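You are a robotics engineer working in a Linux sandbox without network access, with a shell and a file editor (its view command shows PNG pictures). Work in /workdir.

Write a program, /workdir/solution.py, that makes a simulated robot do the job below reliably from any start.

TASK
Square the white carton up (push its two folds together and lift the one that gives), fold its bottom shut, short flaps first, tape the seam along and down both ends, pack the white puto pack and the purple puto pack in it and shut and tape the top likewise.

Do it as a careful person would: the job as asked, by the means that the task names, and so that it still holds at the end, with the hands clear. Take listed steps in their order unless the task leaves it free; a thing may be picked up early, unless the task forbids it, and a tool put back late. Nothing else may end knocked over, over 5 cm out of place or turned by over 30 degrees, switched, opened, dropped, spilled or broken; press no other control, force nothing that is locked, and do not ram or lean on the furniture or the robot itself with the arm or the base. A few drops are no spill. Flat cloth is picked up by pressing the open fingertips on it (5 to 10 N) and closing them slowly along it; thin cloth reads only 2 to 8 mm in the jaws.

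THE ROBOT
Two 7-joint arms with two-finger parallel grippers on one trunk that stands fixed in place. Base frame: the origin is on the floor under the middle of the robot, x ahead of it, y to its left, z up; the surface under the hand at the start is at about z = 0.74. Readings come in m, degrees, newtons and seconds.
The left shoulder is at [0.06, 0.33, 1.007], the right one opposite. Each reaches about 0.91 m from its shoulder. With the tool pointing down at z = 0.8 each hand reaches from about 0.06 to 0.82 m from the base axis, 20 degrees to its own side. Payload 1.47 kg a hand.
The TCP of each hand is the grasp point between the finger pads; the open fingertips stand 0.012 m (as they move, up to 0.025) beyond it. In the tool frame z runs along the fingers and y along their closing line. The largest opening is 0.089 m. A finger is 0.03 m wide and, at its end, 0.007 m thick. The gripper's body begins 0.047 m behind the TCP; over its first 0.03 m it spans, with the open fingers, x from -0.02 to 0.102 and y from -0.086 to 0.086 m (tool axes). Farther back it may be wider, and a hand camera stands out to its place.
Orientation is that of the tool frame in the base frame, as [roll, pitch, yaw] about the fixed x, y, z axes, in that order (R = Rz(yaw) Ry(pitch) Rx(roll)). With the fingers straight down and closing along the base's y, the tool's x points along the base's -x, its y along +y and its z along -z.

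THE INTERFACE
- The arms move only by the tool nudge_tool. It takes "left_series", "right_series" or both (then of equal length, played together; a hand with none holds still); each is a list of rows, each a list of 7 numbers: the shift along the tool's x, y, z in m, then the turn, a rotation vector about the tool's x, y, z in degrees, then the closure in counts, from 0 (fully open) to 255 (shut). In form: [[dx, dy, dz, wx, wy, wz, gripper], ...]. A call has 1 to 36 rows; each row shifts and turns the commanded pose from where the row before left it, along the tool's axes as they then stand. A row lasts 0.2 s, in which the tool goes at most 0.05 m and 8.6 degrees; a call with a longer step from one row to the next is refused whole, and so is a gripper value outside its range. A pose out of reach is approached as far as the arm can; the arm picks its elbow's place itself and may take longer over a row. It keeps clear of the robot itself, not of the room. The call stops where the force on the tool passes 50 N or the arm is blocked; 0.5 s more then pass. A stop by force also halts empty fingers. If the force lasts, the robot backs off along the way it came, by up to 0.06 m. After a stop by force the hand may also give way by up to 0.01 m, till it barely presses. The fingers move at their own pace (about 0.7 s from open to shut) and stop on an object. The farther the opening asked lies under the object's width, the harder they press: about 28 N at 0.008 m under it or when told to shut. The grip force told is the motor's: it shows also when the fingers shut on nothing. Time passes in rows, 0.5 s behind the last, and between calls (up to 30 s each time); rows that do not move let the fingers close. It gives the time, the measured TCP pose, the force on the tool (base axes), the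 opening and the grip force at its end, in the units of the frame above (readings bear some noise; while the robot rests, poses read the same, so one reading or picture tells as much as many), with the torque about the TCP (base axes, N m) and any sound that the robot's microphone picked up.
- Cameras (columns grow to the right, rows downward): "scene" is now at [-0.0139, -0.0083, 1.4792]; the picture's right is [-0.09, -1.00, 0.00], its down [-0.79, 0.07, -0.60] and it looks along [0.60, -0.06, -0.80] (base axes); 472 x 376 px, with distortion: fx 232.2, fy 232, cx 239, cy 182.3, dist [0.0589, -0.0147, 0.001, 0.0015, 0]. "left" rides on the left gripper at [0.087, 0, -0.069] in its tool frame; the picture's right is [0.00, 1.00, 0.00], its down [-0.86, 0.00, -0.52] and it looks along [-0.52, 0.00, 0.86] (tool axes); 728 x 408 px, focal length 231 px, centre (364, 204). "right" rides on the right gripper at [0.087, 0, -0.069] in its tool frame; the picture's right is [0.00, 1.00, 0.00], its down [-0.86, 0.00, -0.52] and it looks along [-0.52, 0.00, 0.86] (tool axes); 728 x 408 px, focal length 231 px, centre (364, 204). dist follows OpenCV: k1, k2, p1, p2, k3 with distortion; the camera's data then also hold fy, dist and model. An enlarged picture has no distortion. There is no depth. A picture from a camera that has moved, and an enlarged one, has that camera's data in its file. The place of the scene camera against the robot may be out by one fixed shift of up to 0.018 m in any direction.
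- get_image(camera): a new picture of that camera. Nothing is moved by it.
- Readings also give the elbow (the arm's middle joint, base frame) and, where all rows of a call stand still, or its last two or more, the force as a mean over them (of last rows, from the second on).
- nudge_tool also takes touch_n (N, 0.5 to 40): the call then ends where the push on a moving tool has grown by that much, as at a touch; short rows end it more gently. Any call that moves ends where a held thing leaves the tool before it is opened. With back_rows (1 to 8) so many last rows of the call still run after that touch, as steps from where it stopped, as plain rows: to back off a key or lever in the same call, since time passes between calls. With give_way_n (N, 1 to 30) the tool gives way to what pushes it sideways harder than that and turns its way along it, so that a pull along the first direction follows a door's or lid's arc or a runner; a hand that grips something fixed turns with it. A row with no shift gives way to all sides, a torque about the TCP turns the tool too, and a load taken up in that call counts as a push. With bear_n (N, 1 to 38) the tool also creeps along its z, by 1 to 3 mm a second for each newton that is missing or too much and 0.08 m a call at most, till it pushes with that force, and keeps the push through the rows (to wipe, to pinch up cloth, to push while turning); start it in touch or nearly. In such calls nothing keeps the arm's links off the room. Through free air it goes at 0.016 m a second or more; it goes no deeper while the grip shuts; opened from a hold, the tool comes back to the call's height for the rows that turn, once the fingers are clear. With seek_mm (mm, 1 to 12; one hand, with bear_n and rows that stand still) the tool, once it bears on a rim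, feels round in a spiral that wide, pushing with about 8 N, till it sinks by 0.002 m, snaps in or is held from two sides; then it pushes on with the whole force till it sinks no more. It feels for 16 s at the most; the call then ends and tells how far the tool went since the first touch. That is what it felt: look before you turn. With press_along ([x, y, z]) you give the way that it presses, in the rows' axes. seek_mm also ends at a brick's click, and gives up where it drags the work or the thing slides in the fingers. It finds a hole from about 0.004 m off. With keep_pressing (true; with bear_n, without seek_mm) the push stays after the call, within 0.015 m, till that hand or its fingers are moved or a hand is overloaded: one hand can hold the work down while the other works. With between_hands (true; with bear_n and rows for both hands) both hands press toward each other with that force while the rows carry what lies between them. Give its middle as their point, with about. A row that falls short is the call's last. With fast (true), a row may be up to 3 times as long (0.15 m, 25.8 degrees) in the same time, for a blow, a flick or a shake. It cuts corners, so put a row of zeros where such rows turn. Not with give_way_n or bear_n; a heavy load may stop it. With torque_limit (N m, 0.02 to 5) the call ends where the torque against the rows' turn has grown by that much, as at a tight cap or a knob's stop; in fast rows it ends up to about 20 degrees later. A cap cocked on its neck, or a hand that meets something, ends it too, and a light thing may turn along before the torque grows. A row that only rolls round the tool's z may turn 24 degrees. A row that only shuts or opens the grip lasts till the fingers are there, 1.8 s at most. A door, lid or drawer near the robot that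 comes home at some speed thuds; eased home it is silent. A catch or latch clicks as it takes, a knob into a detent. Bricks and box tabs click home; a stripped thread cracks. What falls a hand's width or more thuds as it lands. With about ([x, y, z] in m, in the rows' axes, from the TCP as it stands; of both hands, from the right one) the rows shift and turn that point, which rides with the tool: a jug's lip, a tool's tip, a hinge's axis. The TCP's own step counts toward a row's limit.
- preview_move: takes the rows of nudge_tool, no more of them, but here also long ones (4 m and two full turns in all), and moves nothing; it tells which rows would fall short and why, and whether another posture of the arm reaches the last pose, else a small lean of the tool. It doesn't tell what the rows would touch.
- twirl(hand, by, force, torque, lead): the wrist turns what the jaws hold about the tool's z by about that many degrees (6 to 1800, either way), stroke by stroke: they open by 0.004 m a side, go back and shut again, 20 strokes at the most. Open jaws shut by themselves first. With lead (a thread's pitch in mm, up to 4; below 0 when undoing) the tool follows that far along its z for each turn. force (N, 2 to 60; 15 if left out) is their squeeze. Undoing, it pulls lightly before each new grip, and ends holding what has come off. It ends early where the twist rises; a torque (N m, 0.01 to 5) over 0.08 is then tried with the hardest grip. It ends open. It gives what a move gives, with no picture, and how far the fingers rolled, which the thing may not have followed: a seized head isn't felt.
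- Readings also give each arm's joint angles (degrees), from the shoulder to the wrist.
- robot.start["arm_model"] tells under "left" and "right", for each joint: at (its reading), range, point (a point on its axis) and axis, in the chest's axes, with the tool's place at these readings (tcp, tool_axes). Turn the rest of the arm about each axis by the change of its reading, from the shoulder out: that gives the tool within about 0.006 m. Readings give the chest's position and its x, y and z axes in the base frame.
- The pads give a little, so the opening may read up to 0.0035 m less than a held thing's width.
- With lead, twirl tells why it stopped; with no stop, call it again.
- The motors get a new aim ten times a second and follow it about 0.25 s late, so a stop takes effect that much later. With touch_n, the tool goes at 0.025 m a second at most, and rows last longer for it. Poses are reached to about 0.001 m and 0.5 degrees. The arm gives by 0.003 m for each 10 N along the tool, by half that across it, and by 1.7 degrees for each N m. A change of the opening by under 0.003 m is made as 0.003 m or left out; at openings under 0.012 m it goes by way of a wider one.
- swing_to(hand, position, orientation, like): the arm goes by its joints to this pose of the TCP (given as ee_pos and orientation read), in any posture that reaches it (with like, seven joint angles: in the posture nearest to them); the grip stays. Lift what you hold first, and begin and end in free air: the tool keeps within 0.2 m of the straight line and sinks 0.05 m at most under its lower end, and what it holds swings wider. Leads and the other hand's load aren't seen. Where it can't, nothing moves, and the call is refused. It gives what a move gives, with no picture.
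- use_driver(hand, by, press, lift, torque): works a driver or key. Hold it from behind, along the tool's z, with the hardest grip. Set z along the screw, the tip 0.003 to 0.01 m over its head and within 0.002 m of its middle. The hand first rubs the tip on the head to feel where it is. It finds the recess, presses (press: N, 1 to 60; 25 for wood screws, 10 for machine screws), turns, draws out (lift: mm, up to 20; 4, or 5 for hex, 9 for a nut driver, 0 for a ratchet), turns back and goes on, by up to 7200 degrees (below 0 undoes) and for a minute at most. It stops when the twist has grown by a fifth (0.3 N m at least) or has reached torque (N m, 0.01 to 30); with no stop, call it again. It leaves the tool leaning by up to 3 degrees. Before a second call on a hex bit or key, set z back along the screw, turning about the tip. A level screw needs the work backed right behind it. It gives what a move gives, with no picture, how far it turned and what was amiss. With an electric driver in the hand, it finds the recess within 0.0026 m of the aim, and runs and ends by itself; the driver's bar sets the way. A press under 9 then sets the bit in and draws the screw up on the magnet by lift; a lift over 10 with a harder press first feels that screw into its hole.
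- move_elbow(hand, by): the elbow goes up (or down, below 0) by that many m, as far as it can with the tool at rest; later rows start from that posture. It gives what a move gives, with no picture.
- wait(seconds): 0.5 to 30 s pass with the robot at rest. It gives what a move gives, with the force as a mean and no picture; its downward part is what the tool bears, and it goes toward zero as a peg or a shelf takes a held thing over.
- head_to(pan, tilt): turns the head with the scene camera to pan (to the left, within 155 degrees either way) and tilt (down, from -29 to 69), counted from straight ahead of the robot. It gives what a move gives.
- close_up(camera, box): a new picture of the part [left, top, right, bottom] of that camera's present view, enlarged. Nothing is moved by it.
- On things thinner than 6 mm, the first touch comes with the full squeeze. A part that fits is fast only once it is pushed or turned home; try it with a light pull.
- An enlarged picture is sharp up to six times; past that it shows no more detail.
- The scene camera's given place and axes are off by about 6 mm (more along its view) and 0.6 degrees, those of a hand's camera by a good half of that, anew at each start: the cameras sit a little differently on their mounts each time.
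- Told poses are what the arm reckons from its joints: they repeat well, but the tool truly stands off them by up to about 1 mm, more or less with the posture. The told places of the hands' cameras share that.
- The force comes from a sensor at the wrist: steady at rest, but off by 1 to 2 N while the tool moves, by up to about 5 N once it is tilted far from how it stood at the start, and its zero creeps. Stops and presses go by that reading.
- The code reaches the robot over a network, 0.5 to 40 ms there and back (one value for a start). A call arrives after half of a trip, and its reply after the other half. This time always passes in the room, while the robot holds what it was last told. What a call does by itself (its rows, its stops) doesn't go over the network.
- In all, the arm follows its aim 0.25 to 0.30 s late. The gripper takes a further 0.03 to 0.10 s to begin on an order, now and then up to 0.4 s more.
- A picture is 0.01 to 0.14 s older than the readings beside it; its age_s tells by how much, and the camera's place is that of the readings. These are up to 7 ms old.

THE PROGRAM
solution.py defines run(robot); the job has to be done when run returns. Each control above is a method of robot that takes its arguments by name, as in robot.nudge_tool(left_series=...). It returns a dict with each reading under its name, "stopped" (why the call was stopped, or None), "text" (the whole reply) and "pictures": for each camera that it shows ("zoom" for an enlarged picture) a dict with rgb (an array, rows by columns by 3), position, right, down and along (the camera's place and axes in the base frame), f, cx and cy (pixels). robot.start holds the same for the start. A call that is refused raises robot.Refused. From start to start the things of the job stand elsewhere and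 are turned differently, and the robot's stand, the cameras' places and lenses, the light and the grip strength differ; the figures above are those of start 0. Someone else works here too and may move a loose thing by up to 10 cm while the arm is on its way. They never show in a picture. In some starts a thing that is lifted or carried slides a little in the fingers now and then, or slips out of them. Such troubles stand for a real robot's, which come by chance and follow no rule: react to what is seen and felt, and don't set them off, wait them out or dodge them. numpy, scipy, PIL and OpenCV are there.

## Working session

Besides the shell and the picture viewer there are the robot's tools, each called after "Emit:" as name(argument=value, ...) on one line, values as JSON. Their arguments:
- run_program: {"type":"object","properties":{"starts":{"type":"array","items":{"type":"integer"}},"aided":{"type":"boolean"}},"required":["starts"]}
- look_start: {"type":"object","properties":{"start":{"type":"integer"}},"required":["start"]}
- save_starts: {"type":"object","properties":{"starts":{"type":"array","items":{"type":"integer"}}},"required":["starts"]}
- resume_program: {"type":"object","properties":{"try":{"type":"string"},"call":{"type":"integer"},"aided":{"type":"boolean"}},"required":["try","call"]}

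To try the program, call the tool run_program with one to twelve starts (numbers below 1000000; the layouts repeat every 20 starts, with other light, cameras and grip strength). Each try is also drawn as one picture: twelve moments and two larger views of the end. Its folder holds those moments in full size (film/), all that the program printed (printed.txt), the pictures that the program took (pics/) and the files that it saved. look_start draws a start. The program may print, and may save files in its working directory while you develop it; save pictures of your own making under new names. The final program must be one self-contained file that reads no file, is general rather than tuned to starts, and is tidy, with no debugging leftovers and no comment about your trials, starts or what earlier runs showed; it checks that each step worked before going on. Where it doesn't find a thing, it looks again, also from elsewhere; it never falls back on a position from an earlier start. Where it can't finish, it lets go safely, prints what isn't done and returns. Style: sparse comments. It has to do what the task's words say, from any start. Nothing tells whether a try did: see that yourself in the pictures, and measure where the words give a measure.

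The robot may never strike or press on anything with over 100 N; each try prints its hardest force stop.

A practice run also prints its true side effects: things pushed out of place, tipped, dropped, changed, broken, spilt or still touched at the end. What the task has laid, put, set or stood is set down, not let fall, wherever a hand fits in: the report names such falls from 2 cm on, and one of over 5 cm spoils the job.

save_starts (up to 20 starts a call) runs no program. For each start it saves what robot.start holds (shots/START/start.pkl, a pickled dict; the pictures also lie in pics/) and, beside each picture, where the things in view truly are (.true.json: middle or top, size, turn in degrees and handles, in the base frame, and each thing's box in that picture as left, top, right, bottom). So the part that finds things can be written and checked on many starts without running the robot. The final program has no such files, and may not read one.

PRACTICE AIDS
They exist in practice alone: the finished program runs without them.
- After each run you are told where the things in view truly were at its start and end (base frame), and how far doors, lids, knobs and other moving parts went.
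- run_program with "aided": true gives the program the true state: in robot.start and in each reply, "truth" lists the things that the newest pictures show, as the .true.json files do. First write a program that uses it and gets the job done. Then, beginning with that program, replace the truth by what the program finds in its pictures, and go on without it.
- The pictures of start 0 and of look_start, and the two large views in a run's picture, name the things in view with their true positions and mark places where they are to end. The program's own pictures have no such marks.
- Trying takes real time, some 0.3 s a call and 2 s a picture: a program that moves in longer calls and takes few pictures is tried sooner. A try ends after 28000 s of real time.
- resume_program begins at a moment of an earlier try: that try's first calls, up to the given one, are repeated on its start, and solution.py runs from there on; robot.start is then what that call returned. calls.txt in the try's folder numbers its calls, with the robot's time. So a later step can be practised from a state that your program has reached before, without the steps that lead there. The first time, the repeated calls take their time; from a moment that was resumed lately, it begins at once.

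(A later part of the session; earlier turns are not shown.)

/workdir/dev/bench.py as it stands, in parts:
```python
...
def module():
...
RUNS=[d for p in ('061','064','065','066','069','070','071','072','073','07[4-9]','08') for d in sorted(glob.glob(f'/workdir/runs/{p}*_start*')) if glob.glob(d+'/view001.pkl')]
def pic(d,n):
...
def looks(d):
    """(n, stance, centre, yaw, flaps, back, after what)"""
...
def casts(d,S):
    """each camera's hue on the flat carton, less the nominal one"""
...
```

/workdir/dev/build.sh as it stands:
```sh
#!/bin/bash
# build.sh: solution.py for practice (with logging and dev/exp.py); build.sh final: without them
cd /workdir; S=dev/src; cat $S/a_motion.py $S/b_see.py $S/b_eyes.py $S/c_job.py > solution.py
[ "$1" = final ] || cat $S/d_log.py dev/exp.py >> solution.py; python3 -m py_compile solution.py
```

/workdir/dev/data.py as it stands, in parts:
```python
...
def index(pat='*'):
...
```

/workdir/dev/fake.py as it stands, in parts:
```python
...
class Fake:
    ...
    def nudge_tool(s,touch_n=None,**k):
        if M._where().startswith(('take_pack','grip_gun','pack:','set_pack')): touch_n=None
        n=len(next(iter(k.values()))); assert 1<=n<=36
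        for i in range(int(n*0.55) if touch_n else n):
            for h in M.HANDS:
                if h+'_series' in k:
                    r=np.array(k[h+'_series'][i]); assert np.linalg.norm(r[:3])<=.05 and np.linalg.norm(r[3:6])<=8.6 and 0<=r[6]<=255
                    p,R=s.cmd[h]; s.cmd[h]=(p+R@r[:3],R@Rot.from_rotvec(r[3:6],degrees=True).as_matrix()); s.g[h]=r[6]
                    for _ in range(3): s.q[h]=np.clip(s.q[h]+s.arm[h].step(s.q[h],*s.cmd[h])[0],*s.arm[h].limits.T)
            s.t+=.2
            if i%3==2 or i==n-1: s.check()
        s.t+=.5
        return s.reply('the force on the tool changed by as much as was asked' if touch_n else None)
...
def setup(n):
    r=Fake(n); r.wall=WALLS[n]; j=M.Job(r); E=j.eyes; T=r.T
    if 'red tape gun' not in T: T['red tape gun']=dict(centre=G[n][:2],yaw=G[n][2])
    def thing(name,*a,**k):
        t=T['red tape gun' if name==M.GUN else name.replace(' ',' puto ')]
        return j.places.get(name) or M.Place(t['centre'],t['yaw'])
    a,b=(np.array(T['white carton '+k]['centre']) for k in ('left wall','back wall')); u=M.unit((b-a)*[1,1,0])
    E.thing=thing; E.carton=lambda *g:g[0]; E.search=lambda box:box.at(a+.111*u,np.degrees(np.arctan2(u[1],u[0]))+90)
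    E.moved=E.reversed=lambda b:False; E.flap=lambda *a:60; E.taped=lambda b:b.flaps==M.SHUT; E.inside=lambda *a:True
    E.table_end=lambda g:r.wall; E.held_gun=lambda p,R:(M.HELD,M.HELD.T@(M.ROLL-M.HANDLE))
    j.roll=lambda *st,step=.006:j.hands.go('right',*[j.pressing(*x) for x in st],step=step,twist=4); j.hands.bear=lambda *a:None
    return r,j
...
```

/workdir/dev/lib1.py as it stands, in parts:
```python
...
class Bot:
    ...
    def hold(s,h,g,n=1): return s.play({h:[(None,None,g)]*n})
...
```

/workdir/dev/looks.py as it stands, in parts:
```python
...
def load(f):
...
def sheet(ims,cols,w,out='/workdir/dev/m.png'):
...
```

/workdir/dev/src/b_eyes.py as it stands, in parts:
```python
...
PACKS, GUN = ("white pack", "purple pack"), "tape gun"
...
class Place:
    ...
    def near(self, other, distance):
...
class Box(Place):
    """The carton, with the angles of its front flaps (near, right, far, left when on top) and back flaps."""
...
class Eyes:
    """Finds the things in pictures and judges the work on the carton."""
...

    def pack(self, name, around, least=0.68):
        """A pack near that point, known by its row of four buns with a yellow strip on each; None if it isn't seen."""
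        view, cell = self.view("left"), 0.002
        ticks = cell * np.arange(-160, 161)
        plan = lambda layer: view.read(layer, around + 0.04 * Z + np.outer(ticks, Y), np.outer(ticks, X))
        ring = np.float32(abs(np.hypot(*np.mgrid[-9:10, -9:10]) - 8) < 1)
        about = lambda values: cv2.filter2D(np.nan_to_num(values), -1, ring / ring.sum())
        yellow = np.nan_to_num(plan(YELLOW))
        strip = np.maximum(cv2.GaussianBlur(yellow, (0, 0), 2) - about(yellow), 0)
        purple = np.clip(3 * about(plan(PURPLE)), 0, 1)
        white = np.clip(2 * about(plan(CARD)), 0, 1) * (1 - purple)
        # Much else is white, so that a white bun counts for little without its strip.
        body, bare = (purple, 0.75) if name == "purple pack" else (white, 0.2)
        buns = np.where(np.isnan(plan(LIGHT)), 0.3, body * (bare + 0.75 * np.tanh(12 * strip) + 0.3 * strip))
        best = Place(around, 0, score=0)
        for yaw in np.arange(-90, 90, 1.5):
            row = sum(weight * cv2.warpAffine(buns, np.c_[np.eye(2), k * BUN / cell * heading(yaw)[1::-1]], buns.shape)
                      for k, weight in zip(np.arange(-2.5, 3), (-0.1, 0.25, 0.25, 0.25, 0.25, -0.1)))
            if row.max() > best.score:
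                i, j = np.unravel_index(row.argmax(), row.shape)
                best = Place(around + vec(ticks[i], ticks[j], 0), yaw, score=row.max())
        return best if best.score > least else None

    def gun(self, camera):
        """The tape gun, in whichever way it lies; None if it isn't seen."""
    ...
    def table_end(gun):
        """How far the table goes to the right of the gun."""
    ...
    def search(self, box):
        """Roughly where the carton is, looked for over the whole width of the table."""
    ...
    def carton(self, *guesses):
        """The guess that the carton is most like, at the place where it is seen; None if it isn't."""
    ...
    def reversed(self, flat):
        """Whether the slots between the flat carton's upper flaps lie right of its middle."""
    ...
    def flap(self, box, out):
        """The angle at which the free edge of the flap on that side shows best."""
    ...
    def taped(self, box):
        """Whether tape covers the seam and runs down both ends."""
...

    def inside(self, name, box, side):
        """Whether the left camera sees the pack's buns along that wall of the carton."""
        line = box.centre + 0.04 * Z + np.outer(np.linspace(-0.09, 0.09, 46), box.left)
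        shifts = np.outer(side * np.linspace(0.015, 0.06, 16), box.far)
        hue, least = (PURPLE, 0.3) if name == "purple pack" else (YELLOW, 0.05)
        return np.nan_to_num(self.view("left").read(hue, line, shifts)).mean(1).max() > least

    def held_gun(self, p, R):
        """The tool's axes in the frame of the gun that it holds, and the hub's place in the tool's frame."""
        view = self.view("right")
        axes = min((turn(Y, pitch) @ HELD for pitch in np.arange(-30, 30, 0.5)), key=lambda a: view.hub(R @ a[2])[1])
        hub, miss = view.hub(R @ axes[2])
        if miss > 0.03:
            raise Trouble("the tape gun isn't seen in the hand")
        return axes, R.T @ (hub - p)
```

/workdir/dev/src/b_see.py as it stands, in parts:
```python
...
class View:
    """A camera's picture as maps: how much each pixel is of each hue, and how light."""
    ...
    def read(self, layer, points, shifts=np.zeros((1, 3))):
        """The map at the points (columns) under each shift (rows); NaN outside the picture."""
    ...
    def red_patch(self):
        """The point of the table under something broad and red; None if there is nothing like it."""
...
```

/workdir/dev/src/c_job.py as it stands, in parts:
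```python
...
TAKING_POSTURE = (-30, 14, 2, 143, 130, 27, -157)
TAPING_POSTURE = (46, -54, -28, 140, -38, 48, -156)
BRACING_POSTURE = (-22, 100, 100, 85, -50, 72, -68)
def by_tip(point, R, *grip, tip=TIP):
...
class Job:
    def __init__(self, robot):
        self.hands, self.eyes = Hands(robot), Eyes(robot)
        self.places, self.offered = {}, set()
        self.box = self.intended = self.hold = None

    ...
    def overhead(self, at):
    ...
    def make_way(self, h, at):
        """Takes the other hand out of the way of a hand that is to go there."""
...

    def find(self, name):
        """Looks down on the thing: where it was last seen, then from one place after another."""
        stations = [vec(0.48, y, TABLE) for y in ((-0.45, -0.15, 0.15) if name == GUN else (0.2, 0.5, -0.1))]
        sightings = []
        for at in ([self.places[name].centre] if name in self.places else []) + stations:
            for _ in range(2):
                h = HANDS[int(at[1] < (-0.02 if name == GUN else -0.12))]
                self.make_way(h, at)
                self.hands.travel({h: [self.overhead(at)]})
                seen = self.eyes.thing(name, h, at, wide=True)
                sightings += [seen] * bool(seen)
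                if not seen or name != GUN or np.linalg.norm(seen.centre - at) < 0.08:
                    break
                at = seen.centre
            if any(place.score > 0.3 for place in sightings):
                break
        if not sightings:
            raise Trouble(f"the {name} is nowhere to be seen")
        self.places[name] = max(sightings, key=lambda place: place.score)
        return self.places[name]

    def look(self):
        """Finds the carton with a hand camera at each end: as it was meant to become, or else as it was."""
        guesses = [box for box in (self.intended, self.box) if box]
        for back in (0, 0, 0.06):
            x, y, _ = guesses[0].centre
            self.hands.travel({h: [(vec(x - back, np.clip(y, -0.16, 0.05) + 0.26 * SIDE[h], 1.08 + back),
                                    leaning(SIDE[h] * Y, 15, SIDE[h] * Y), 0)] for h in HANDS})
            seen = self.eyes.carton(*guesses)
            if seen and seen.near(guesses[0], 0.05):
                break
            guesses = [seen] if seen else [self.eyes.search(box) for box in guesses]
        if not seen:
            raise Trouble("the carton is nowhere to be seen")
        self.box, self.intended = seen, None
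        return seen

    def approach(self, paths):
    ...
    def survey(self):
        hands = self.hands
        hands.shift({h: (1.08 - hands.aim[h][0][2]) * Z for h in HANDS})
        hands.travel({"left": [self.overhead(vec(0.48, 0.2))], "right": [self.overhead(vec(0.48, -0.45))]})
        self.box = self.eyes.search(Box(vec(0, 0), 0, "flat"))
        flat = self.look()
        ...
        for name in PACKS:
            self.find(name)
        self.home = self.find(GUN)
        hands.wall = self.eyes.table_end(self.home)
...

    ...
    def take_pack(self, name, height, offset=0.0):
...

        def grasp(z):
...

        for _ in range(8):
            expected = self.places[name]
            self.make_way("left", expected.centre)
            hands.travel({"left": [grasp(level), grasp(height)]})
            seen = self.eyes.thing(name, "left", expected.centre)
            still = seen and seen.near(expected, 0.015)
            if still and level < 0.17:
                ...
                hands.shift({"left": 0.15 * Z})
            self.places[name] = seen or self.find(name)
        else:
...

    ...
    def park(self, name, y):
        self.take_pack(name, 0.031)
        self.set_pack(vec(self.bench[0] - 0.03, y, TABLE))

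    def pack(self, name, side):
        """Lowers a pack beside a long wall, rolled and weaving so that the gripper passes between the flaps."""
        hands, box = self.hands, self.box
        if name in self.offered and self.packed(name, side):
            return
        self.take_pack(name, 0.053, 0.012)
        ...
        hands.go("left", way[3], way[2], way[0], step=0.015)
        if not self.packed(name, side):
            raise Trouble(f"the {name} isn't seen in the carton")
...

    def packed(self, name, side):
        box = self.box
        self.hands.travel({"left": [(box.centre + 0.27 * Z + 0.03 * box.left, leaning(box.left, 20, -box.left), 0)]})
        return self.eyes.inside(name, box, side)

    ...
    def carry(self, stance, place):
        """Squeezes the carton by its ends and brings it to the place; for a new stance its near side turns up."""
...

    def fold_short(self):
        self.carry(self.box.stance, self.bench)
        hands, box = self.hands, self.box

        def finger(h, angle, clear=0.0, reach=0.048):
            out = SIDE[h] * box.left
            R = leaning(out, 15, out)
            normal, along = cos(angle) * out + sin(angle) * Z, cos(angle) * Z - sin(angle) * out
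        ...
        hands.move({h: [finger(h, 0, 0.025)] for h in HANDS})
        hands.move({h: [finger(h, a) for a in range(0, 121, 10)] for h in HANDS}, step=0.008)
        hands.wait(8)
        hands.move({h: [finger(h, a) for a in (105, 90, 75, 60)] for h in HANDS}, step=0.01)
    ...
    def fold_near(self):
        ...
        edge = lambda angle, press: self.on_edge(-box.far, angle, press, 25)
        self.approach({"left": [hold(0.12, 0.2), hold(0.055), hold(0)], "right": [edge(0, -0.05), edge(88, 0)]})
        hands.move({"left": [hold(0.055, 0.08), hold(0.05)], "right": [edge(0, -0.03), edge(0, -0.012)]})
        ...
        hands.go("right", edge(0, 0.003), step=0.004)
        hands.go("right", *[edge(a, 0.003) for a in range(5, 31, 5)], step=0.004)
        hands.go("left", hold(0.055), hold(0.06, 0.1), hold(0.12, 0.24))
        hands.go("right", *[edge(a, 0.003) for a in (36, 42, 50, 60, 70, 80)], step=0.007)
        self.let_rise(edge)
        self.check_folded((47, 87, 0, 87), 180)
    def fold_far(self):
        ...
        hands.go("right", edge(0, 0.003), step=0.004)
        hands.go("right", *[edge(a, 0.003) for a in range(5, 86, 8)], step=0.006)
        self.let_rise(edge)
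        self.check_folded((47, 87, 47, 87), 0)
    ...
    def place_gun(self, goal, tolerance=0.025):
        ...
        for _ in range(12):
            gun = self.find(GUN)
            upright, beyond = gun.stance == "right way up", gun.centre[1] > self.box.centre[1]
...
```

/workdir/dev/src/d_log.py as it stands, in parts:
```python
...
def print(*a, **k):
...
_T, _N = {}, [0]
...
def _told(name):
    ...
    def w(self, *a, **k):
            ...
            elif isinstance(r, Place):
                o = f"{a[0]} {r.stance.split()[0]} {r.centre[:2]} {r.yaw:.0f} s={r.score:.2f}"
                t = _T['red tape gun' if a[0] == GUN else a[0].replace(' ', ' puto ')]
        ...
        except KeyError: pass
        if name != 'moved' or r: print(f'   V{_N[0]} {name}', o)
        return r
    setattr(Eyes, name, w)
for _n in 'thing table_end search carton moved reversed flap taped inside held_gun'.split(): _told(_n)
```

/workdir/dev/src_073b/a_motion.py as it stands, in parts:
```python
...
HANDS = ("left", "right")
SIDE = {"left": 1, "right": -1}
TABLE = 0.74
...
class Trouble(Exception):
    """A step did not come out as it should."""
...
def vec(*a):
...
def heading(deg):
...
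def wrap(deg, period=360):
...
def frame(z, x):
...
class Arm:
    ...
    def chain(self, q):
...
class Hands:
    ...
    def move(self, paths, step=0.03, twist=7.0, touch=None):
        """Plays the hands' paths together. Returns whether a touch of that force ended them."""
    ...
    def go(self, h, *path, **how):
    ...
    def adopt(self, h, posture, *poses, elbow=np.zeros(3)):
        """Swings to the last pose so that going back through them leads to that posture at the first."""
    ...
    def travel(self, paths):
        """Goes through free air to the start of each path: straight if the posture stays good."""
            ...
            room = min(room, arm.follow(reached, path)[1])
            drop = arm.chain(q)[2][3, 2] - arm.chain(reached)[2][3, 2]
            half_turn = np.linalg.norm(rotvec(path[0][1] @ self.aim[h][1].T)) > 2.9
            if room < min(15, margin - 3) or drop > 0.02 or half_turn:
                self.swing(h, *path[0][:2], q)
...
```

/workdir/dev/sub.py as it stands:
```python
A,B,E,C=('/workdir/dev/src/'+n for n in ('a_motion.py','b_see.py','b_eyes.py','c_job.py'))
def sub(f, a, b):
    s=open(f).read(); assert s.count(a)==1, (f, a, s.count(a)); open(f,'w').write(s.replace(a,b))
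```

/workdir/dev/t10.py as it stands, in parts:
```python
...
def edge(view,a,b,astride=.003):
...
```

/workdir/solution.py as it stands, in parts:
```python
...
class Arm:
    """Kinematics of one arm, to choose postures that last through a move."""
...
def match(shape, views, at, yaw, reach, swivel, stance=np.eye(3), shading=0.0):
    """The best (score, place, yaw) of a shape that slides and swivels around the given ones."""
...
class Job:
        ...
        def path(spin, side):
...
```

```bash
cd /workdir/dev; python3 - <<'EOF'
from sub import *
s=open(C).read()
a=s.index('    def find(self, name):'); b=s.index('    def look(self):')
s=s[:a]+'''    def stations(self, name, *ys):
        """Where to look for a thing: where it was last seen, then at one place after another."""
        return ([self.places[name].centre] if name in self.places else []) + [vec(0.48, y, TABLE) for y in ys]

    def find_pack(self, name):
        for x, y, z in self.stations(name, 0.2, 0.5, -0.1):
            at = vec(x, max(y, -0.1), z)
            self.make_way("left", at)
            self.hands.travel({"left": [self.overhead(at)]})
            seen = self.eyes.pack(name, at)
            if seen:
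                self.places[name] = seen
                return seen
        raise Trouble(f"the {name} is nowhere to be seen")

    def find_gun(self):
        sightings = []
        for at in self.stations(GUN, -0.45, -0.15, 0.15):
            for _ in range(2):
                h = HANDS[int(at[1] < -0.02)]
                self.make_way(h, at)
                self.hands.travel({h: [self.overhead(at)]})
                seen = self.eyes.gun(h)
                sightings += [seen] * bool(seen)
                if not seen or np.linalg.norm(seen.centre - at) < 0.08:
                    break
                at = seen.centre
            if any(place.score > 0.3 for place in sightings):
                break
        if not sightings:
            raise Trouble("the tape gun is nowhere to be seen")
        self.places[GUN] = max(sightings, key=lambda place: place.score)
        return self.places[GUN]

'''+s[b:]
open(C,'w').write(s)
sub(C,'''            self.find(name)
        self.home = self.find(GUN)''','''            self.find_pack(name)
        self.home = self.find_gun()''')
sub(C,'gun = self.find(GUN)','gun = self.find_gun()')
sub(C,'''        for _ in range(8):
            expected = self.places[name]
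            self.make_way("left", expected.centre)
            hands.travel({"left": [grasp(level), grasp(height)]})
            seen = self.eyes.thing(name, "left", expected.centre)
''','''        self.find_pack(name)
        for _ in range(8):
            expected = self.places[name]
            self.make_way("left", expected.centre)
            hands.travel({"left": [grasp(level), grasp(height)]})
            seen = self.eyes.pack(name, expected.centre)
''')
sub(C,'seen or self.find(name)','seen or self.find_pack(name)')
sub(C,'vec(self.bench[0] - 0.03, y, TABLE)','vec(self.spot[0] - 0.01, y, TABLE)')
sub(C,'self.packed(name, side):\n            return','self.packed(name):\n            return')
sub(C,'if not self.packed(name, side):','if not self.packed(name):')
sub(C,'def packed(self, name, side):','def packed(self, name):')
sub(C,'self.eyes.inside(name, box, side)','self.eyes.inside(name, box)')
s=open(E).read()
a=s.index('    def inside('); b=s.index('    def held_gun')
s=s[:a]+'''    def inside(self, name, box):
        seen = self.pack(name, box.centre + 0.007 * Z)
        return seen is not None and seen.near(box, 0.07)

'''+s[b:]
open(E,'w').write(s)
sub(E,'def pack(self, name, around, least=0.68):','def pack(self, name, around):')
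sub(E,'best if best.score > least else None','best if best.score > 0.68 else None')

# flaps
sub(C,'''    def fold_short(self):
''','''    def bend(self, paths, step):
        if self.hands.move(paths, step=step, touch=12):
            raise Trouble("a flap jams")

    def spread(self):
        """Bends the long flaps outwards a little, so that the short ones pass between them."""
        box = self.box
        tip = lambda aside, z=0.06: by_tip(box.top + aside * box.far + z * Z, frame(-Z, -box.left), 255)
        self.approach({"right": [tip(0, 0.14), tip(0.076), tip(-0.076)]})
        self.bend({"right": [tip(0), tip(0.076), tip(-0.076), tip(0), tip(0, 0.14)]}, 0.005)
        self.look()

    def fold_short(self):
''')
sub(C,'''        self.carry(self.box.stance, self.bench)
        hands, box = self.hands, self.box

        def finger(h, angle, clear=0.0''','''        self.carry(self.box.stance, self.bench)
        if self.jammed:
            self.spread()
        hands, box = self.hands, self.box

        def finger(h, angle, clear=0.0''')
sub(C,'''        hands.move({h: [finger(h, a) for a in range(0, 121, 10)] for h in HANDS}, step=0.008)
''','''        self.jammed = hands.move({h: [finger(h, a) for a in range(0, 121, 10)] for h in HANDS}, step=0.005, touch=12)
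        if self.jammed:
            raise Trouble("the short flaps jam on the long ones")
''')
sub(C,'''        hands.go("right", *[edge(a, 0.003) for a in range(5, 31, 5)], step=0.004)
''','''        self.bend({"right": [edge(a, 0.003) for a in range(5, 31, 5)]}, 0.004)
''')
sub(C,'''        hands.go("right", *[edge(a, 0.003) for a in (36, 42, 50, 60, 70, 80)], step=0.007)
''','''        self.bend({"right": [edge(a, 0.003) for a in (36, 42, 50, 60, 70, 80)]}, 0.005)
''')
sub(C,'''        hands.go("right", *[edge(a, 0.003) for a in range(5, 86, 8)], step=0.006)
''','''        self.bend({"right": [edge(a, 0.003) for a in range(5, 86, 8)]}, 0.005)
''')
sub(C,'''        self.places, self.offered = {}, set()
''','''        self.places, self.offered, self.jammed = {}, set(), False
''')
D='/workdir/dev/src/d_log.py'
sub(D,"'thing table_end","'pack gun table_end")
sub(D,'''o = f"{a[0]} {r.stance.split()[0]}''','''a = (GUN,) if name == 'gun' else a
                o = f"{a[0]} {r.stance.split()[0]}''')
sub(D,"print(f'   V{_N[0]} {name}', o)","print(f'   V{_N[0]}', 'thing' if name in ('pack', 'gun') else name, o)")
F='/workdir/dev/fake.py'
sub(F,"E.thing=thing;","E.pack=thing; E.gun=lambda c:thing(M.GUN); E.balance=lambda f:None;")
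sub(F,"(('take_pack','grip_gun','pack:','set_pack'))","(('take_pack','grip_gun','pack:','set_pack','bend','fold_short'))")
EOF
cd ..; dev/build.sh; time python3 dev/fake.py 0 1 2 3 4 5 6 7 8 9 10 11 12 13 14 15 16 17 18 19 2>&1 | cut -c1-300
```

```text
0 685s 25 swings  []
1 680s 25 swings  []
2 687s 25 swings  []
3 690s 28 swings  []
4 674s 24 swings  []
5 694s 27 swings  []
6 669s 23 swings  []
7 675s 24 swings  [('arms', 0.0, 'fore', 'hand', 'bend:1056')]
8 677s 25 swings  []
9 680s 24 swings  []
10 670s 23 swings  []
11 685s 26 swings  []
12 678s 24 swings  []
13 676s 24 swings  []
14 693s 26 swings  []
15 674s 23 swings  []
16 669s 23 swings  []
17 676s 23 swings  []
18 675s 24 swings  []
19 673s 24 swings  []
real	3m22.078s
user	6m27.989s
sys	0m3.364s
```

```bash
cd /workdir; grep -nE "bend|fold_near|fold_far" /tmp/fake7.txt | cut -c1-220 | head -30; grep -nE "fold_near" runs/073_start67/log.txt | cut -c1-220 | head; grep -E "V[0-9]+ (taped|flap|held_gun|table_end|reversed|thing tape)" runs/073_start65/log.txt | head -20
```

```text
78:179 fold_near:1104 l[0.5101 -0.09 0.9776] F[0 0 0] r[0.3881 -0.09 1.0241] F[0 0 0]  
79:181 fold_near:1105 l[0.5101 -0.09 0.9166] F[0 0 0]  
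80:182 fold_near:1106 r[0.3944 -0.09 1.0105] F[0 0 0]  
81:185 bend:1056 r[0.4322 -0.09 1.0004] F[0 0 0]  
82:188 fold_near:1108 l[0.5101 0.15 1.0476] F[0 0 0]  
83:192 bend:1056 r[0.4688 -0.09 0.9481] F[0 0 0]  
90:211 fold_far:1117 r[0.5624 -0.09 1.0274] F[0 0 0]  
91:213 fold_far:1118 r[0.5616 -0.09 1.0125] F[0 0 0]  
92:219 bend:1056 r[0.4864 -0.09 0.9436] F[0 0 0]  
219:490 fold_near:1104 l[0.5101 -0.09 0.9036] F[0 0 0] r[0.3881 -0.09 0.9501] F[0 0 0]  
220:492 fold_near:1105 l[0.5101 -0.09 0.8426] F[0 0 0]  
221:493 fold_near:1106 r[0.3944 -0.09 0.9365] F[0 0 0]  
222:496 bend:1056 r[0.4322 -0.09 0.9264] F[0 0 0]  
223:499 fold_near:1108 l[0.5101 0.15 0.9736] F[0 0 0]  
224:503 bend:1056 r[0.4688 -0.09 0.8741] F[0 0 0]  
231:522 fold_far:1117 r[0.5624 -0.09 0.9534] F[0 0 0]  
232:523 fold_far:1118 r[0.5616 -0.09 0.9385] F[0 0 0]  
233:530 bend:1056 r[0.4864 -0.09 0.8696] F[0 0 0]  
95:231 fold_near:1052 l[0.508 -0.094 0.978] F[-0.7 -0.5 0.3] r[0.387 -0.087 1.024] F[-0.1 0 0.1]  
96:233 fold_near:1053 l[0.508 -0.094 0.918] F[-0.6 -0.8 3.1]  
97:234 fold_near:1054 r[0.394 -0.087 1.014] F[-0.4 -1.3 6.1] e[0 0 4]  
98:237 fold_near:1055 r[0.431 -0.088 1.005] F[-1.1 1.1 6.6] e[-0 1 5]  
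99:240 fold_near:1056 l[0.523 0.145 1.048] F[-0.4 -0.4 0.3]  
100:243 fold_near:1057 r[0.468 -0.09 0.95 ] F[-1.4 1 3.8] e[0 1 2]  
304:659 fold_near:1052 l[0.514 -0.089 0.904] F[0 0.3 0.3] r[0.391 -0.087 0.95 ] F[0 -0.1 0.1]  
305:661 fold_near:1053 l[0.514 -0.09 0.843] F[0.1 0.3 2.6]  
306:662 fold_near:1054 r[0.398 -0.087 0.939] F[-0.2 -2.1 4.9] e[0 0 3]  
307:666 fold_near:1055 r[0.435 -0.088 0.93 ] F[-1.3 -1.7 5.7] e[-0 0 4]  
   V6 thing tape gun right [ 0.476 -0.611] 22 s=0.52
   V7 thing tape gun right [ 0.476 -0.61 ] 22 s=0.52
   V7 table_end -0.7905799336070483
   V10 reversed False
   V11 thing tape gun right [ 0.475 -0.608] 22 s=0.42
   V12 thing tape gun right [ 0.492 -0.502] 6 s=0.51
   V40 flap 70
   V40 flap 60
   V46 flap 45
   V52 flap 45
   V52 taped False
   V53 thing tape gun right [ 0.491 -0.502] 6 s=0.50
   V63 held_gun pitch 0.0 grip [-2.  2. -4.]
   V64 held_gun pitch 0.0 grip [-3.  3. -4.]
   V65 held_gun pitch 0.0 grip [-4.  2. -2.]
   V68 taped True
   V69 thing tape gun right [ 0.49  -0.502] 6 s=0.47
   V105 flap 70
   V105 flap 70
   V111 flap 45
```

```bash
cd /workdir; for n in 7 6 15; do grep -B3 -E "fold_near:1104" /tmp/fake$n.txt | grep -E "q\[" | cut -c1-220; echo; done; grep -B6 -E "fold_near:1052" runs/073_start67/log.txt | grep "q\[" | cut -c1-220; sed -n 1,60p dev/ik3.py | grep -A22 "def caps"
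```

```text
170 look:786 l[0.48 0.17 1.08] F[0 0 0] q[66 -14 -46 111 4 74 109] r[0.48 -0.35 1.08] F[0 0 0] q[-22 -10 10 109 17 84 75]  
174 approach:798 SW r[0.372 -0.09 1.0586] F[0 0 0] q[ 47 -31 -1 137 -22 58 -124]  
177 approach:798 l[0.5101 0.11 1.0476] F[0 0 0] q[65 18 -49 86 16 92 15] r[0.372 -0.09 1.0585] F[0 0 0] q[ 47 -31 -1 137 -22 58 -124]  
481 look:786 l[0.48 0.17 1.08] F[0 0 0] q[ 8 -9 5 110 16 76 99] r[0.48 -0.35 1.08] F[0 0 0] q[-38 -11 24 109 19 85 73]  
485 approach:798 SW r[0.372 -0.09 0.9846] F[0 0 0] q[ 46 -28 -1 147 -25 46 -120]  
488 approach:798 l[0.5101 0.11 0.9736] F[0 0 0] q[14 13 11 98 2 78 25] r[0.372 -0.09 0.9845] F[0 0 0] q[ 46 -28 -1 147 -25 46 -120]  

168 look:786 l[0.48 0.17 1.08] F[0 0 0] q[-6 -10 18 110 18 77 98] r[0.48 -0.35 1.08] F[0 0 0] q[-33 -10 19 109 18 84 74]  
172 approach:798 SW r[0.3722 -0.0901 1.0586] F[0 0 0] q[ 47 -31 -0 137 -21 58 -125]  
175 approach:798 l[0.5101 0.11 1.0476] F[0 0 0] q[2 14 25 87 -1 90 28] r[0.372 -0.09 1.0585] F[0 0 0] q[ 47 -31 -0 137 -21 58 -125]  
475 look:786 l[0.48 0.17 1.08] F[0 0 0] q[ 8 -9 5 110 16 76 100] r[0.48 -0.35 1.08] F[0 0 0] q[-37 -11 24 109 19 85 73]  
479 approach:798 SW r[0.3722 -0.0901 0.9846] F[0 0 0] q[ 45 -28 0 147 -25 46 -120]  
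482 approach:798 l[0.5101 0.11 0.9736] F[0 0 0] q[14 13 11 98 2 78 25] r[0.372 -0.09 0.9845] F[0 0 0] q[ 45 -28 0 147 -25 46 -120]  

172 look:786 l[0.48 0.17 1.08] F[0 0 0] q[-16 -11 27 110 20 77 96] r[0.48 -0.35 1.08] F[0 0 0] q[-14 -10 3 110 15 84 76]  
176 approach:798 SW r[0.372 -0.09 1.0586] F[0 0 0] q[ 47 -31 -0 137 -21 58 -125]  
179 approach:798 l[0.5101 0.11 1.0476] F[0 0 0] q[-6 15 36 87 -4 90 30] r[0.372 -0.09 1.0585] F[0 0 0] q[ 47 -31 -0 137 -21 58 -125]  
479 look:786 l[0.48 0.17 1.08] F[0 0 0] q[ 8 -9 5 110 16 76 100] r[0.48 -0.35 1.08] F[0 0 0] q[-38 -11 24 109 19 85 73]  
483 approach:798 SW r[0.372 -0.09 0.9846] F[0 0 0] q[ 45 -28 0 147 -25 46 -120]  
486 approach:798 l[0.5101 0.11 0.9736] F[0 0 0] q[14 13 11 98 2 78 25] r[0.372 -0.09 0.9845] F[0 0 0] q[ 45 -28 0 147 -25 46 -120]  

219 look:752 l[0.481 0.17 1.08 ] F[-0.1 0.1 -0.1] q[-20 -10 30 110 21 78 96] r[0.48 -0.35 1.08] F[-0.1 -0.2 0.2] q[-7 -10 -3 110 14 83 77]  
225 approach:764 SW r[0.371 -0.086 1.059] F[-0.7 0 0.2] q[ 48 -30 -0 136 -23 60 -120]  
228 approach:764 l[0.522 0.105 1.046] F[0.6 0.3 -0.1] q[-10 20 43 82 -8 92 29] r[0.371 -0.086 1.059] F[-0.5 0 0 ] q[ 48 -30 -0 136 -23 60 -119]  
647 look:752 l[0.483 0.172 1.079] F[-0.2 -0.1 -0.3] q[ 8 -9 5 110 16 76 99] r[0.484 -0.348 1.08 ] F[-0.1 -0.1 -0.1] q[-15 -9 4 109 15 83 77]  
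653 approach:764 SW r[0.376 -0.087 0.985] F[-0.7 0.1 0.1] q[ 44 -27 0 146 -25 46 -120]  
656 approach:764 l[0.515 0.111 0.973] F[0.4 -0.1 0.4] q[14 14 12 97 1 78 24] r[0.375 -0.087 0.985] F[-0.8 0.3 0.2] q[ 44 -27 1 146 -25 46 -120]  
def caps(h,q):
    p,R,P,J=ARM[h].fk(q); A=J[3:].T
    sh=V(.06,.33*S[h],1.007); el=P[3]; w=p-0.247*R[:,2]
    k=sh+A[2]*((el-sh)@A[2]); f0=P[4]+A[4]*((el-P[4])@A[4]); f1=P[4]+A[4]*((w-P[4])@A[4])
    return dict(up=(sh,k,.06),el=(k,f0,.06),fore=(f0,f1,.048),wr=(f1,w,.048),hand=(w,p-.09*R[:,2],.048),cam=(p+R@V(.09,0,-.08),p+R@V(.04,0,-.16),.022),fing=(p-.07*R[:,2],p+.01*R[:,2],.025))
MAST=(V(-.08,0,.7),V(-.08,0,1.5),.03)
def clear(h,q,wall=-.66):
    c=caps(h,q); m=[]
    for n,(a,b,r) in c.items():
        m.append((segd(a,b,*MAST[:2])-r-MAST[2],n+'-mast'))
        m.append((min(a[1],b[1])-r-wall,n+'-wall'))
        if n in('up','el','fore','wr'): m.append((min(a[2],b[2])-r-.76,n+'-table'))
        if n in('fore','wr','hand','cam'):
            for s in(1,-1): m.append((segd(a,b,V(.06,.33*s,.74),V(.06,.33*s,1.007))-r-.065,n+'-base'))
        if n in('hand','cam'): m.append((segd(a,b,*c['up'][:2])-r-.06,n+'-up'))
    return min(m)
def track(h,q,path,step=0.03):
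    a=ARM[h]; Q=[]; p0,R0=a.fk(q)[:2]; worst=0
    for p,R in path:
        rv=Rot.from_matrix(R@R0.T).as_rotvec(); n=int(max(1,np.linalg.norm(p-p0)/step,np.linalg.norm(rv)/0.12))+1
        for k in range(1,n+1):
            pk=p0+(p-p0)*k/n; Rk=Rot.from_rotvec(rv*k/n).as_matrix()@R0
            for _ in range(2):
```

```bash
cd /workdir; mkdir -p /tmp/f0; cp /tmp/fake*.txt /tmp/f0/; cd dev; python3 - <<'EOF'
from sub import *
sub(A,'''            drop = arm.chain(q)[2][3, 2] - arm.chain(reached)[2][3, 2]
''','''            _, inward, drop = (arm.chain(q)[2][3] - arm.chain(reached)[2][3]) * SIDE[h] ** vec(0, 1, 0)
''')
sub(A,'or drop > 0.02 or half_turn','or drop > 0.02 or inward > 0.06 or half_turn')
sub(A,'''            _, inward, drop = (arm.chain(q)[2][3] - arm.chain(reached)[2][3]) * SIDE[h] ** vec(0, 1, 0)
''','''            _, aside, drop = arm.chain(q)[2][3] - arm.chain(reached)[2][3]
''')
sub(A,'or inward > 0.06 or','or SIDE[h] * aside > 0.06 or')
EOF
cd ..; dev/build.sh; cat > dev/br.py <<'EOF'
# regression of the smaller checks under white balance
from bench import *
import multiprocessing as mp
cv2.setNumThreads(1)
S=module(); C=pickle.load(open('/workdir/dev/casts.pkl','rb'))
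def one(d):
    out=[]
    if not C.get(d): return out
    log=open(d+'/log.txt').read(); Ls={l[0]:l for l in looks(d)}
    def eyes_for(*ns):
        e=S.Eyes(None); it=iter([pic(d,k) for k in ns])
        def view(cam):
            p,L=next(it); return S.View(p,L['shift']*(cam=='scene'),C[d][L['camera']])
        e.view=view; return e
    tag=d[14:17]+'.'+d[23:]
    G=list(re.finditer(r'V(\d+) thing tape gun (\w+) \[\s*(\S+)\s+(\S+?)\s*\] (\S+) s=(\S+)',log))
    for m in G[:2]+G[2::(2 if d[14:17] in('066','073') else 5)]:
        n=int(m[1]); g=eyes_for(n).gun('x'); te=re.search(rf'V{n} table_end (\S+)',log)
        out.append(('gun',tag,n,m[2],g and g.stance,g and 1000*np.linalg.norm(g.centre[:2]-[float(m[3]),float(m[4])]),g and S.wrap(g.yaw-float(m[5])),float(m[6]),g and g.score))
        if te and g: out.append(('end',tag,n,float(te[1]),S.Eyes.table_end(g)))
    if d[14:17] not in ('065','066','073'): return out
    for n in sorted({int(m[1]) for m in re.finditer(r'V(\d+) (flap|taped|reversed)',log)}):
        if n not in Ls: continue
        _,stance,c,yaw,flaps,back,last=Ls[n]; e=eyes_for(n-2,n-1,n); b=e.carton(S.Box(c,yaw,stance,flaps,back))
        if b is None: out.append(('none',tag,n)); continue
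        sides={'fold_short':(90,-90),'fold_near':(180,),'fold_far':(0,)}.get(last,())
        for m,s in zip(re.finditer(rf'V{n} flap (\S+)',log),sides): out.append(('flap',tag,n,last,int(m[1]),e.flap(b,S.heading(b.yaw+s))))
        for m in re.finditer(rf'V{n} taped (\S+)',log): out.append(('taped',tag,n,m[1],e.taped(b)))
        for m in re.finditer(rf'V{n} reversed (\S+)',log): out.append(('rev',tag,n,m[1],e.reversed(b)))
    return out
if __name__=='__main__':
    with mp.Pool(2) as p: R=sum(p.map(one,RUNS,1),[])
    pickle.dump(R,open('/tmp/br.pkl','wb'))
EOF
(python3 dev/fake.py 0 1 2 3 4 5 6 7 8 9 10 11 12 13 14 15 16 17 18 19 2>&1 | cut -c1-300); grep -h SW /tmp/fake?.txt /tmp/fake1?.txt | awk '{print $2, substr($4,1,1)}' | sort | uniq -c > /tmp/a; grep -h SW /tmp/f0/fake?.txt /tmp/f0/fake1?.txt | awk '{print $2, substr($4,1,1)}' | sort | uniq -c > /tmp/b; paste /tmp/a /tmp/b
```

```text
0 685s 25 swings  []
1 680s 25 swings  []
2 702s 31 swings  []
3 717s 37 swings  []
4 677s 25 swings  []
5 708s 33 swings  []
6 671s 25 swings  []
7 678s 25 swings  [('arms', 0.0, 'fore', 'hand', 'bend:1056')]
8 677s 25 swings  []
9 680s 24 swings  []
10 675s 26 swings  []
11 699s 32 swings  []
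12 697s 31 swings  []
13 695s 31 swings  []
14 711s 33 swings  []
15 674s 23 swings  []
16 672s 24 swings  []
17 676s 23 swings  []
18 678s 26 swings  []
19 676s 25 swings  []
     20 approach:798 l	     13 approach:798 l
     92 approach:798 r	     82 approach:798 r
     10 find_gun:768 r	      2 find_gun:768 r
     29 find_pack:755 l	     22 find_pack:755 l
     96 look:786 l	     86 look:786 l
     99 look:786 r	     82 look:786 r
     40 put_gun:1279 r	     40 put_gun:1279 r
      2 slide_gun:1159 r	      2 slide_gun:1159 r
     20 survey:805 l	     20 survey:805 l
     21 survey:805 r	     21 survey:805 r
     40 take_gun:1263 r	     40 take_gun:1263 r
     40 tape_first_end:1319 r	     40 tape_first_end:1319 r
     40 tape_second_end:1345 l	     40 tape_second_end:1345 l
```

```bash
cd /workdir; cat > /tmp/t.py <<'EOF'
import sys,pickle,numpy as np,re,glob
sys.path.insert(0,'/workdir'); sys.path.insert(0,'/workdir/dev')
import solution as M, ik3
st=pickle.load(open('/workdir/shots/0/start.pkl','rb')); arm=M.Arm(st['arm_model']['left'],np.array([0,0,1.007]))
np.set_printoptions(precision=3,suppress=True)
for q in ([65,18,-49,86,16,92,15],[2,14,25,87,-1,90,28],[14,13,11,98,2,78,25],[-10,20,43,82,-8,92,29]): print(arm.chain(np.radians(q))[2][3])
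o=[]
for f in glob.glob('/workdir/runs/0[67]*_start*/log.txt'):
    L=open(f).read().split('\n')
    for i,l in enumerate(L):
        if re.match(r'\d+ approach:\d+ l\[.*q\[.*q\[',l) and any('fold_near' in x for x in L[i+1:i+3]):
            o.append(int(re.search(r'q\[\s*(-?\d+)',l)[1]))
print(sorted(o))
EOF
python3 /tmp/t.py; grep -E " l\[.*q\[" /tmp/fake7.txt | sed 's/F\[[^]]*\]//g; s/ r\[.*//' | head -32 | cut -c1-120
```

```text
[0.148 0.235 1.275]
[0.176 0.304 1.28 ]
[0.17  0.292 1.281]
[0.2   0.318 1.269]
[-28, -26, -24, -23, -22, -21, -20, -20, -20, -20, -15, -14, -13, -12, -11, -10, -10, -10, -9, -9, -8, -6, -5, -4, -4, -3, -3, -3, -3, -3, -2, 5, 13, 14, 14, 14, 14, 14, 14, 14, 14, 14, 14, 14, 14, 14, 14, 15, 16, 16, 19, 20, 21, 21, 21, 22, 23, 23, 23, 23, 23, 23, 23, 23, 23, 23, 24, 24, 24, 24, 24, 24, 24, 24, 25, 27, 27, 29, 31, 32, 49, 50, 50, 50, 51, 51, 51]
5 survey:805 SW l[0.44 0.2 1.0601]  q[25 -37 -1 145 -18 44 34]  
12 look:786 l[0.5198 0.1399 1.08 ]  q[15 -0 1 101 15 76 103]
15 find_pack:755 l[0.44 0.2 1.06]  q[24 -37 0 145 -17 44 33]  
34 find_pack:755 l[0.443 0.319 1.06 ]  q[20 -44 -15 149 -20 44 17]  
36 take_pack:837 l[0.483 0.319 0.91 ]  q[51 -7 -49 132 -7 53 -60]  
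37 take_pack:837 l[0.483 0.319 0.84 ]  q[52 4 -50 137 5 41 -69]  
53 find_pack:755 l[0.441 0.16 1.06 ]  q[47 -33 -14 141 -33 49 50]  
54 take_pack:837 l[0.481 0.16 0.91 ]  q[57 1 -35 126 1 53 17]  
55 take_pack:837 l[0.481 0.16 0.84 ]  q[56 9 -35 130 8 42 12]  
70 approach:798 l[0.5327 -0.0074 0.9143]  q[61 25 -33 99 24 59 12]
82 look:786 l[0.48 0.14 1.08]  q[70 -12 -47 109 5 73 112]
85 approach:798 l[0.48 0.0894 0.8843]  q[76 10 -50 125 20 47 13]
131 look:786 l[0.48 0.215 1.08 ]  q[25 -11 -15 112 12 77 97]
132 approach:798 l[0.4754 0.1613 0.993 ]  q[46 -27 -31 150 58 25 42]
148 look:786 l[0.48 0.17 1.08]  q[65 -14 -45 111 4 74 109]
149 approach:798 l[0.48 0.0748 1.0462]  q[69 -4 -42 110 11 67 113]
170 look:786 l[0.48 0.17 1.08]  q[66 -14 -46 111 4 74 109]
177 approach:798 l[0.5101 0.11 1.0476]  q[65 18 -49 86 16 92 15]
206 look:786 l[0.48 0.17 1.08]  q[68 -15 -48 111 3 74 110]
238 approach:798 SW l[0.48 0.1163 1.0419]  q[ 6 -9 3 123 47 66 79]  
242 approach:798 l[0.48 0.1163 1.0418]  q[ 6 -9 3 123 47 66 79]
254 look:786 l[0.4998 0.1 1.08 ]  q[13 -2 8 103 15 74 108]
260 approach:798 l[0.4998 -0.126 1.0576]  q[31 27 18 69 -0 77 136]  
293 tape_second_end:1345 SW l[0.5769 0.18 1.1001]  q[-35 79 110 56 -27 112 -76]  
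348 look:786 SW l[0.4998 0.1 1.0801]  q[11 -2 11 103 15 74 108]  
351 look:786 l[0.4998 0.1 1.08 ]  q[11 -2 11 103 15 74 108]
357 approach:798 l[0.4952 0.0463 1.0405]  q[25 -15 5 137 68 25 51]
373 look:786 l[0.48 0.17 1.08]  q[18 -9 -4 110 14 76 101]
375 approach:798 l[0.4604 0.1163 0.993 ]  q[41 -24 -17 150 68 22 41]
390 look:786 l[0.48 0.17 1.08]  q[46 -11 -30 111 9 75 105]
394 find_pack:755 SW l[0.4498 0.34 1.0601]  q[-2 -41 0 149 2 41 -3]  
395 take_pack:837 l[0.4778 0.34 0.91 ]  q[-2 -6 1 133 0 53 -1]  
```

```bash
cd /workdir/dev; python3 - <<'EOF'
from sub import *
sub(A,'''            _, aside, drop = arm.chain(q)[2][3] - arm.chain(reached)[2][3]
''','''            drop = arm.chain(q)[2][3, 2] - arm.chain(reached)[2][3, 2]
''')
sub(A,'or SIDE[h] * aside > 0.06 or','or')
sub(C,'''TAPING_POSTURE = (''','''HOLDING_POSTURE = (0, 22, 30, 105, -8, 78, 30)
TAPING_POSTURE = (''')
sub(C,'''        self.approach({"left": [hold(0.12, 0.2), hold(0.055)''','''        hands.adopt("left", HOLDING_POSTURE, hold(0), hold(0.12, 0.2))
        self.approach({"left": [hold(0.12, 0.2), hold(0.055)''')
EOF
cd ..; dev/build.sh; (python3 dev/fake.py 1 3 7 14 2>&1 | cut -c1-300); grep -E "fold_near.*SW|approach.* l\[.*q\[" /tmp/fake7.txt /tmp/fake3.txt | grep -A1 fold_near | sed 's/F\[[^]]*\]//g' | cut -c1-170; cd dev; time OMP_NUM_THREADS=1 python3 br.py
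```

```text
1 684s 27 swings  []
3 694s 30 swings  []
7 674s 25 swings  []
14 696s 28 swings  []
/tmp/fake7.txt:174 fold_near:1104 SW l[0.5101 0.11 1.0477]  q[-4 14 32 87 -3 90 29]  
/tmp/fake7.txt:239 approach:799 l[0.48 0.1163 1.0418]  q[-13 -10 21 123 49 68 78] r[0.48 -0.2963 1.0418]  q[-4 -6 -12 118 39 84 64]  
--
/tmp/fake7.txt:482 fold_near:1104 SW l[0.5101 0.11 0.9737]  q[-5 15 33 98 -4 78 29]  
/tmp/fake7.txt:548 approach:799 l[0.48 0.1163 0.9678]  q[-13 -5 23 130 53 59 70] r[0.48 -0.2963 0.9678]  q[-3 -2 -13 125 41 75 57]  
--
/tmp/fake3.txt:181 fold_near:1104 SW l[0.4401 0.1098 1.0477]  q[-5 -0 32 103 5 87 27]  
/tmp/fake3.txt:247 approach:799 l[0.41 0.1163 1.0418]  q[-14 -24 21 135 54 73 76] r[0.41 -0.2963 1.0418]  q[-5 -20 -13 131 36 84 64]  
--
/tmp/fake3.txt:494 fold_near:1104 SW l[0.4401 0.1098 0.9737]  q[-5 1 33 113 4 75 27]  
/tmp/fake3.txt:559 approach:799 l[0.41 0.1163 0.9678]  q[-14 -19 25 142 58 63 68] r[0.41 -0.2963 0.9678]  q[-3 -15 -14 138 38 75 57]  
Still running in the background as job /tmp/bash_jobs.1000/042b154daa0c (pid 17060).
```

```bash
cd /workdir; python3 - <<'EOF'
import pickle,numpy as np,collections
R=pickle.load(open('/tmp/br.pkl','rb')); K=collections.defaultdict(list)
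for r in R: K[r[0]].append(r[1:])
print({k:len(v) for k,v in K.items()})
G=K['gun']; print('gun lost',[g for g in G if g[3] is None]); G=[g for g in G if g[3]]
print('gun off',[(g[0],g[1],g[2],g[3],round(g[4]),round(g[5]),g[6],round(float(g[7]),2)) for g in G if g[4]>5 or abs(g[5])>3 or not g[3].startswith(g[2])])
print('score diff',np.percentile([g[7]-g[6] for g in G],[0,10,50,90,100]).round(2), 'score', np.percentile([g[7] for g in G if g[3].startswith('right')],[0,2,10,50]).round(2))
print('end',[(e[0],round(e[2],3),round(float(e[3]),3)) for e in K['end'] if abs(e[2]-e[3])>.006])
print('flap',collections.Counter((f[2],f[4]) for f in K['flap']))
print('taped',collections.Counter((f[2],bool(f[3])) for f in K['taped']),[f for f in K['taped'] if f[2]!=str(f[3])])
print('rev',collections.Counter((f[2],bool(f[3])) for f in K['rev']), K['none'])
EOF
```

```text
{'gun': 316, 'end': 49, 'rev': 30, 'flap': 228, 'taped': 120}
gun lost [('065.43', 6, 'right', None, None, None, 0.14, None), ('066.63', 7, 'over', None, None, None, 0.18, None), ('069.11', 149, 'over', None, None, None, 0.16, None), ('069.6', 69, 'over', None, None, None, 0.17, None), ('069.6', 77, 'over', None, None, None, 0.2, None), ('069.6', 86, 'over', None, None, None, 0.21, None), ('069.6', 95, 'over', None, None, None, 0.2, None), ('069.6', 104, 'over', None, None, None, 0.21, None), ('069.6', 109, 'over', None, None, None, 0.12, None), ('069.6', 117, 'over', None, None, None, 0.14, None), ('069.6', 125, 'over', None, None, None, 0.14, None), ('069.6', 134, 'over', None, None, None, 0.14, None), ('069.6', 143, 'over', None, None, None, 0.12, None), ('069.6', 148, 'over', None, None, None, 0.16, None), ('069.9', 112, 'on', None, None, None, 0.22, None)]
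gun off [('061.34', 6, 'right', 'right way up', 33, -54, 0.26, 0.19), ('064.34', 6, 'right', 'right way up', 43, -73, 0.23, 0.19), ('066.54', 6, 'right', 'right way up', 71, 153, 0.23, 0.18), ('066.63', 6, 'over', 'over', 291, -135, 0.17, 0.12), ('069.11', 123, 'on', 'on roll and nose', 18, 8, 0.2, 0.36), ('069.11', 128, 'over', 'on roll and nose', 753, -143, 0.18, 0.2), ('069.11', 136, 'on', 'on roll and nose', 45, -49, 0.21, 0.31), ('069.11', 144, 'on', 'on roll and nose', 27, 20, 0.28, 0.25), ('069.11', 157, 'on', 'on roll and nose', 23, 4, 0.23, 0.25), ('069.11', 165, 'on', 'on roll and nose', 21, 10, 0.2, 0.39), ('069.11', 173, 'on', 'on roll and nose', 39, 3, 0.19, 0.3), ('069.11', 178, 'over', 'on roll and nose', 753, -144, 0.17, 0.21), ('069.3', 6, 'over', 'over', 251, 7, 0.21, 0.13), ('069.3', 7, 'over', 'right way up', 293, -72, 0.18, 0.11), ('069.3', 181, 'on', 'on nose and butt', 56, -1, 0.51, 0.37), ('069.9', 73, 'over', 'on nose and butt', 400, -166, 0.16, 0.28), ('069.9', 78, 'on', 'on roll and nose', 245, -169, 0.2, 0.32), ('069.9', 83, 'on', 'on roll and butt', 67, -21, 0.2, 0.24), ('069.9', 88, 'over', 'over', 8, 1, 0.21, 0.2), ('069.9', 99, 'over', 'on nose and butt', 340, -158, 0.17, 0.17), ('069.9', 117, 'over', 'right way up', 502, -65, 0.18, 0.17), ('069.9', 139, 'over', 'right way up', 500, -65, 0.19, 0.19), ('069.9', 150, 'over', 'right way up', 448, -72, 0.17, 0.22), ('073.74', 6, 'right', 'right way up', 3, 3, 0.25, 0.2)]
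score diff [-0.14 -0.05 -0.01  0.04  0.19] score [0.11 0.2  0.45 0.53]
end [('072.3', -0.624, -0.631)]
flap Counter({('fold_short', 65): 73, ('fold_far', 45): 54, ('fold_near', 50): 37, ('fold_short', 70): 29, ('fold_near', 45): 20, ('fold_short', 60): 8, ('fold_short', 75): 4, ('fold_far', 50): 3})
taped Counter({('False', False): 63, ('True', True): 57}) []
rev Counter({('False', False): 30}) []
```

```bash
cd /workdir; grep -E "thing tape gun" runs/072_start3/log.txt | head -4; grep -E "thing tape gun" runs/066_start63/log.txt | head -5;  grep -E "thing tape gun" runs/065_start43/log.txt | head -4; grep -E "thing tape gun" runs/073_start74/log.txt | head -4; python3 - <<'EOF'
import sys; sys.path.insert(0,'/workdir/dev')
from bench import *
S=module(); C=pickle.load(open('/workdir/dev/casts.pkl','rb')); ims=[]
for r,n in (('072_start3',6),('066_start63',6),('065_start43',6),('073_start74',6)):
    d='/workdir/runs/'+r; p,L=pic(d,n); v=S.View(p,0,C[d][L['camera']]); e=S.Eyes(None); e.view=lambda c:v; g=e.gun('x')
    print(r,v.red_patch(),g and (g.centre,g.yaw,g.stance,g.score)); ims.append((p['rgb'],r))
sheet(ims,2,600)
EOF
```

```text
   V7 thing tape gun right [ 0.393 -0.412] 9 s=0.56 err[3. 4.] -1 t0
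   V8 thing tape gun right [ 0.392 -0.415] 9 s=0.52 err[2. 1.] -1 t0
   V12 thing tape gun right [ 0.392 -0.415] 10 s=0.55 err[2. 1.] -0 t0
   V13 thing tape gun right [ 0.49  -0.444] 6 s=0.56 err[1. 1.] -0 t0
   V6 thing tape gun over [ 0.754 -0.182] -137 s=0.17
   V7 thing tape gun over [ 0.734 -0.178] -129 s=0.18
   V8 thing tape gun right [ 0.391 -0.416] 8 s=0.58
   V9 thing tape gun right [ 0.393 -0.415] 9 s=0.57
   V13 thing tape gun right [ 0.393 -0.416] 9 s=0.54
   V6 thing tape gun right [ 0.396 -0.411] 9 s=0.14
   V7 thing tape gun right [ 0.395 -0.41 ] 9 s=0.52
   V11 thing tape gun right [ 0.395 -0.411] 9 s=0.55
   V12 thing tape gun right [ 0.491 -0.445] 2 s=0.57
   V6 thing tape gun right [ 0.449 -0.573] -164 s=0.25
   V7 thing tape gun right [ 0.385 -0.61 ] 10 s=0.43
   V11 thing tape gun right [ 0.387 -0.612] 15 s=0.58
   V12 thing tape gun right [ 0.49  -0.498] 6 s=0.63
072_start3 [ 0.40140564 -0.42639145  0.74      ] (array([ 0.46707786, -0.25039146,  0.74      ]), np.float64(88.73181718301277), 'over', np.float64(0.12605974078178406))
066_start63 [ 0.4028789  -0.42464205  0.74      ] (array([ 0.47059198, -0.24707767,  0.74      ]), np.float64(87.9384438003238), 'over', np.float64(0.1249748170375824))
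065_start43 [ 0.38365793 -0.42649102  0.74      ] None
073_start74 [ 0.42164901 -0.59041696  0.74      ] (array([ 0.4475983 , -0.57072781,  0.74      ]), np.float64(-160.57862800889612), 'right way up', np.float64(0.19712738692760468))
```

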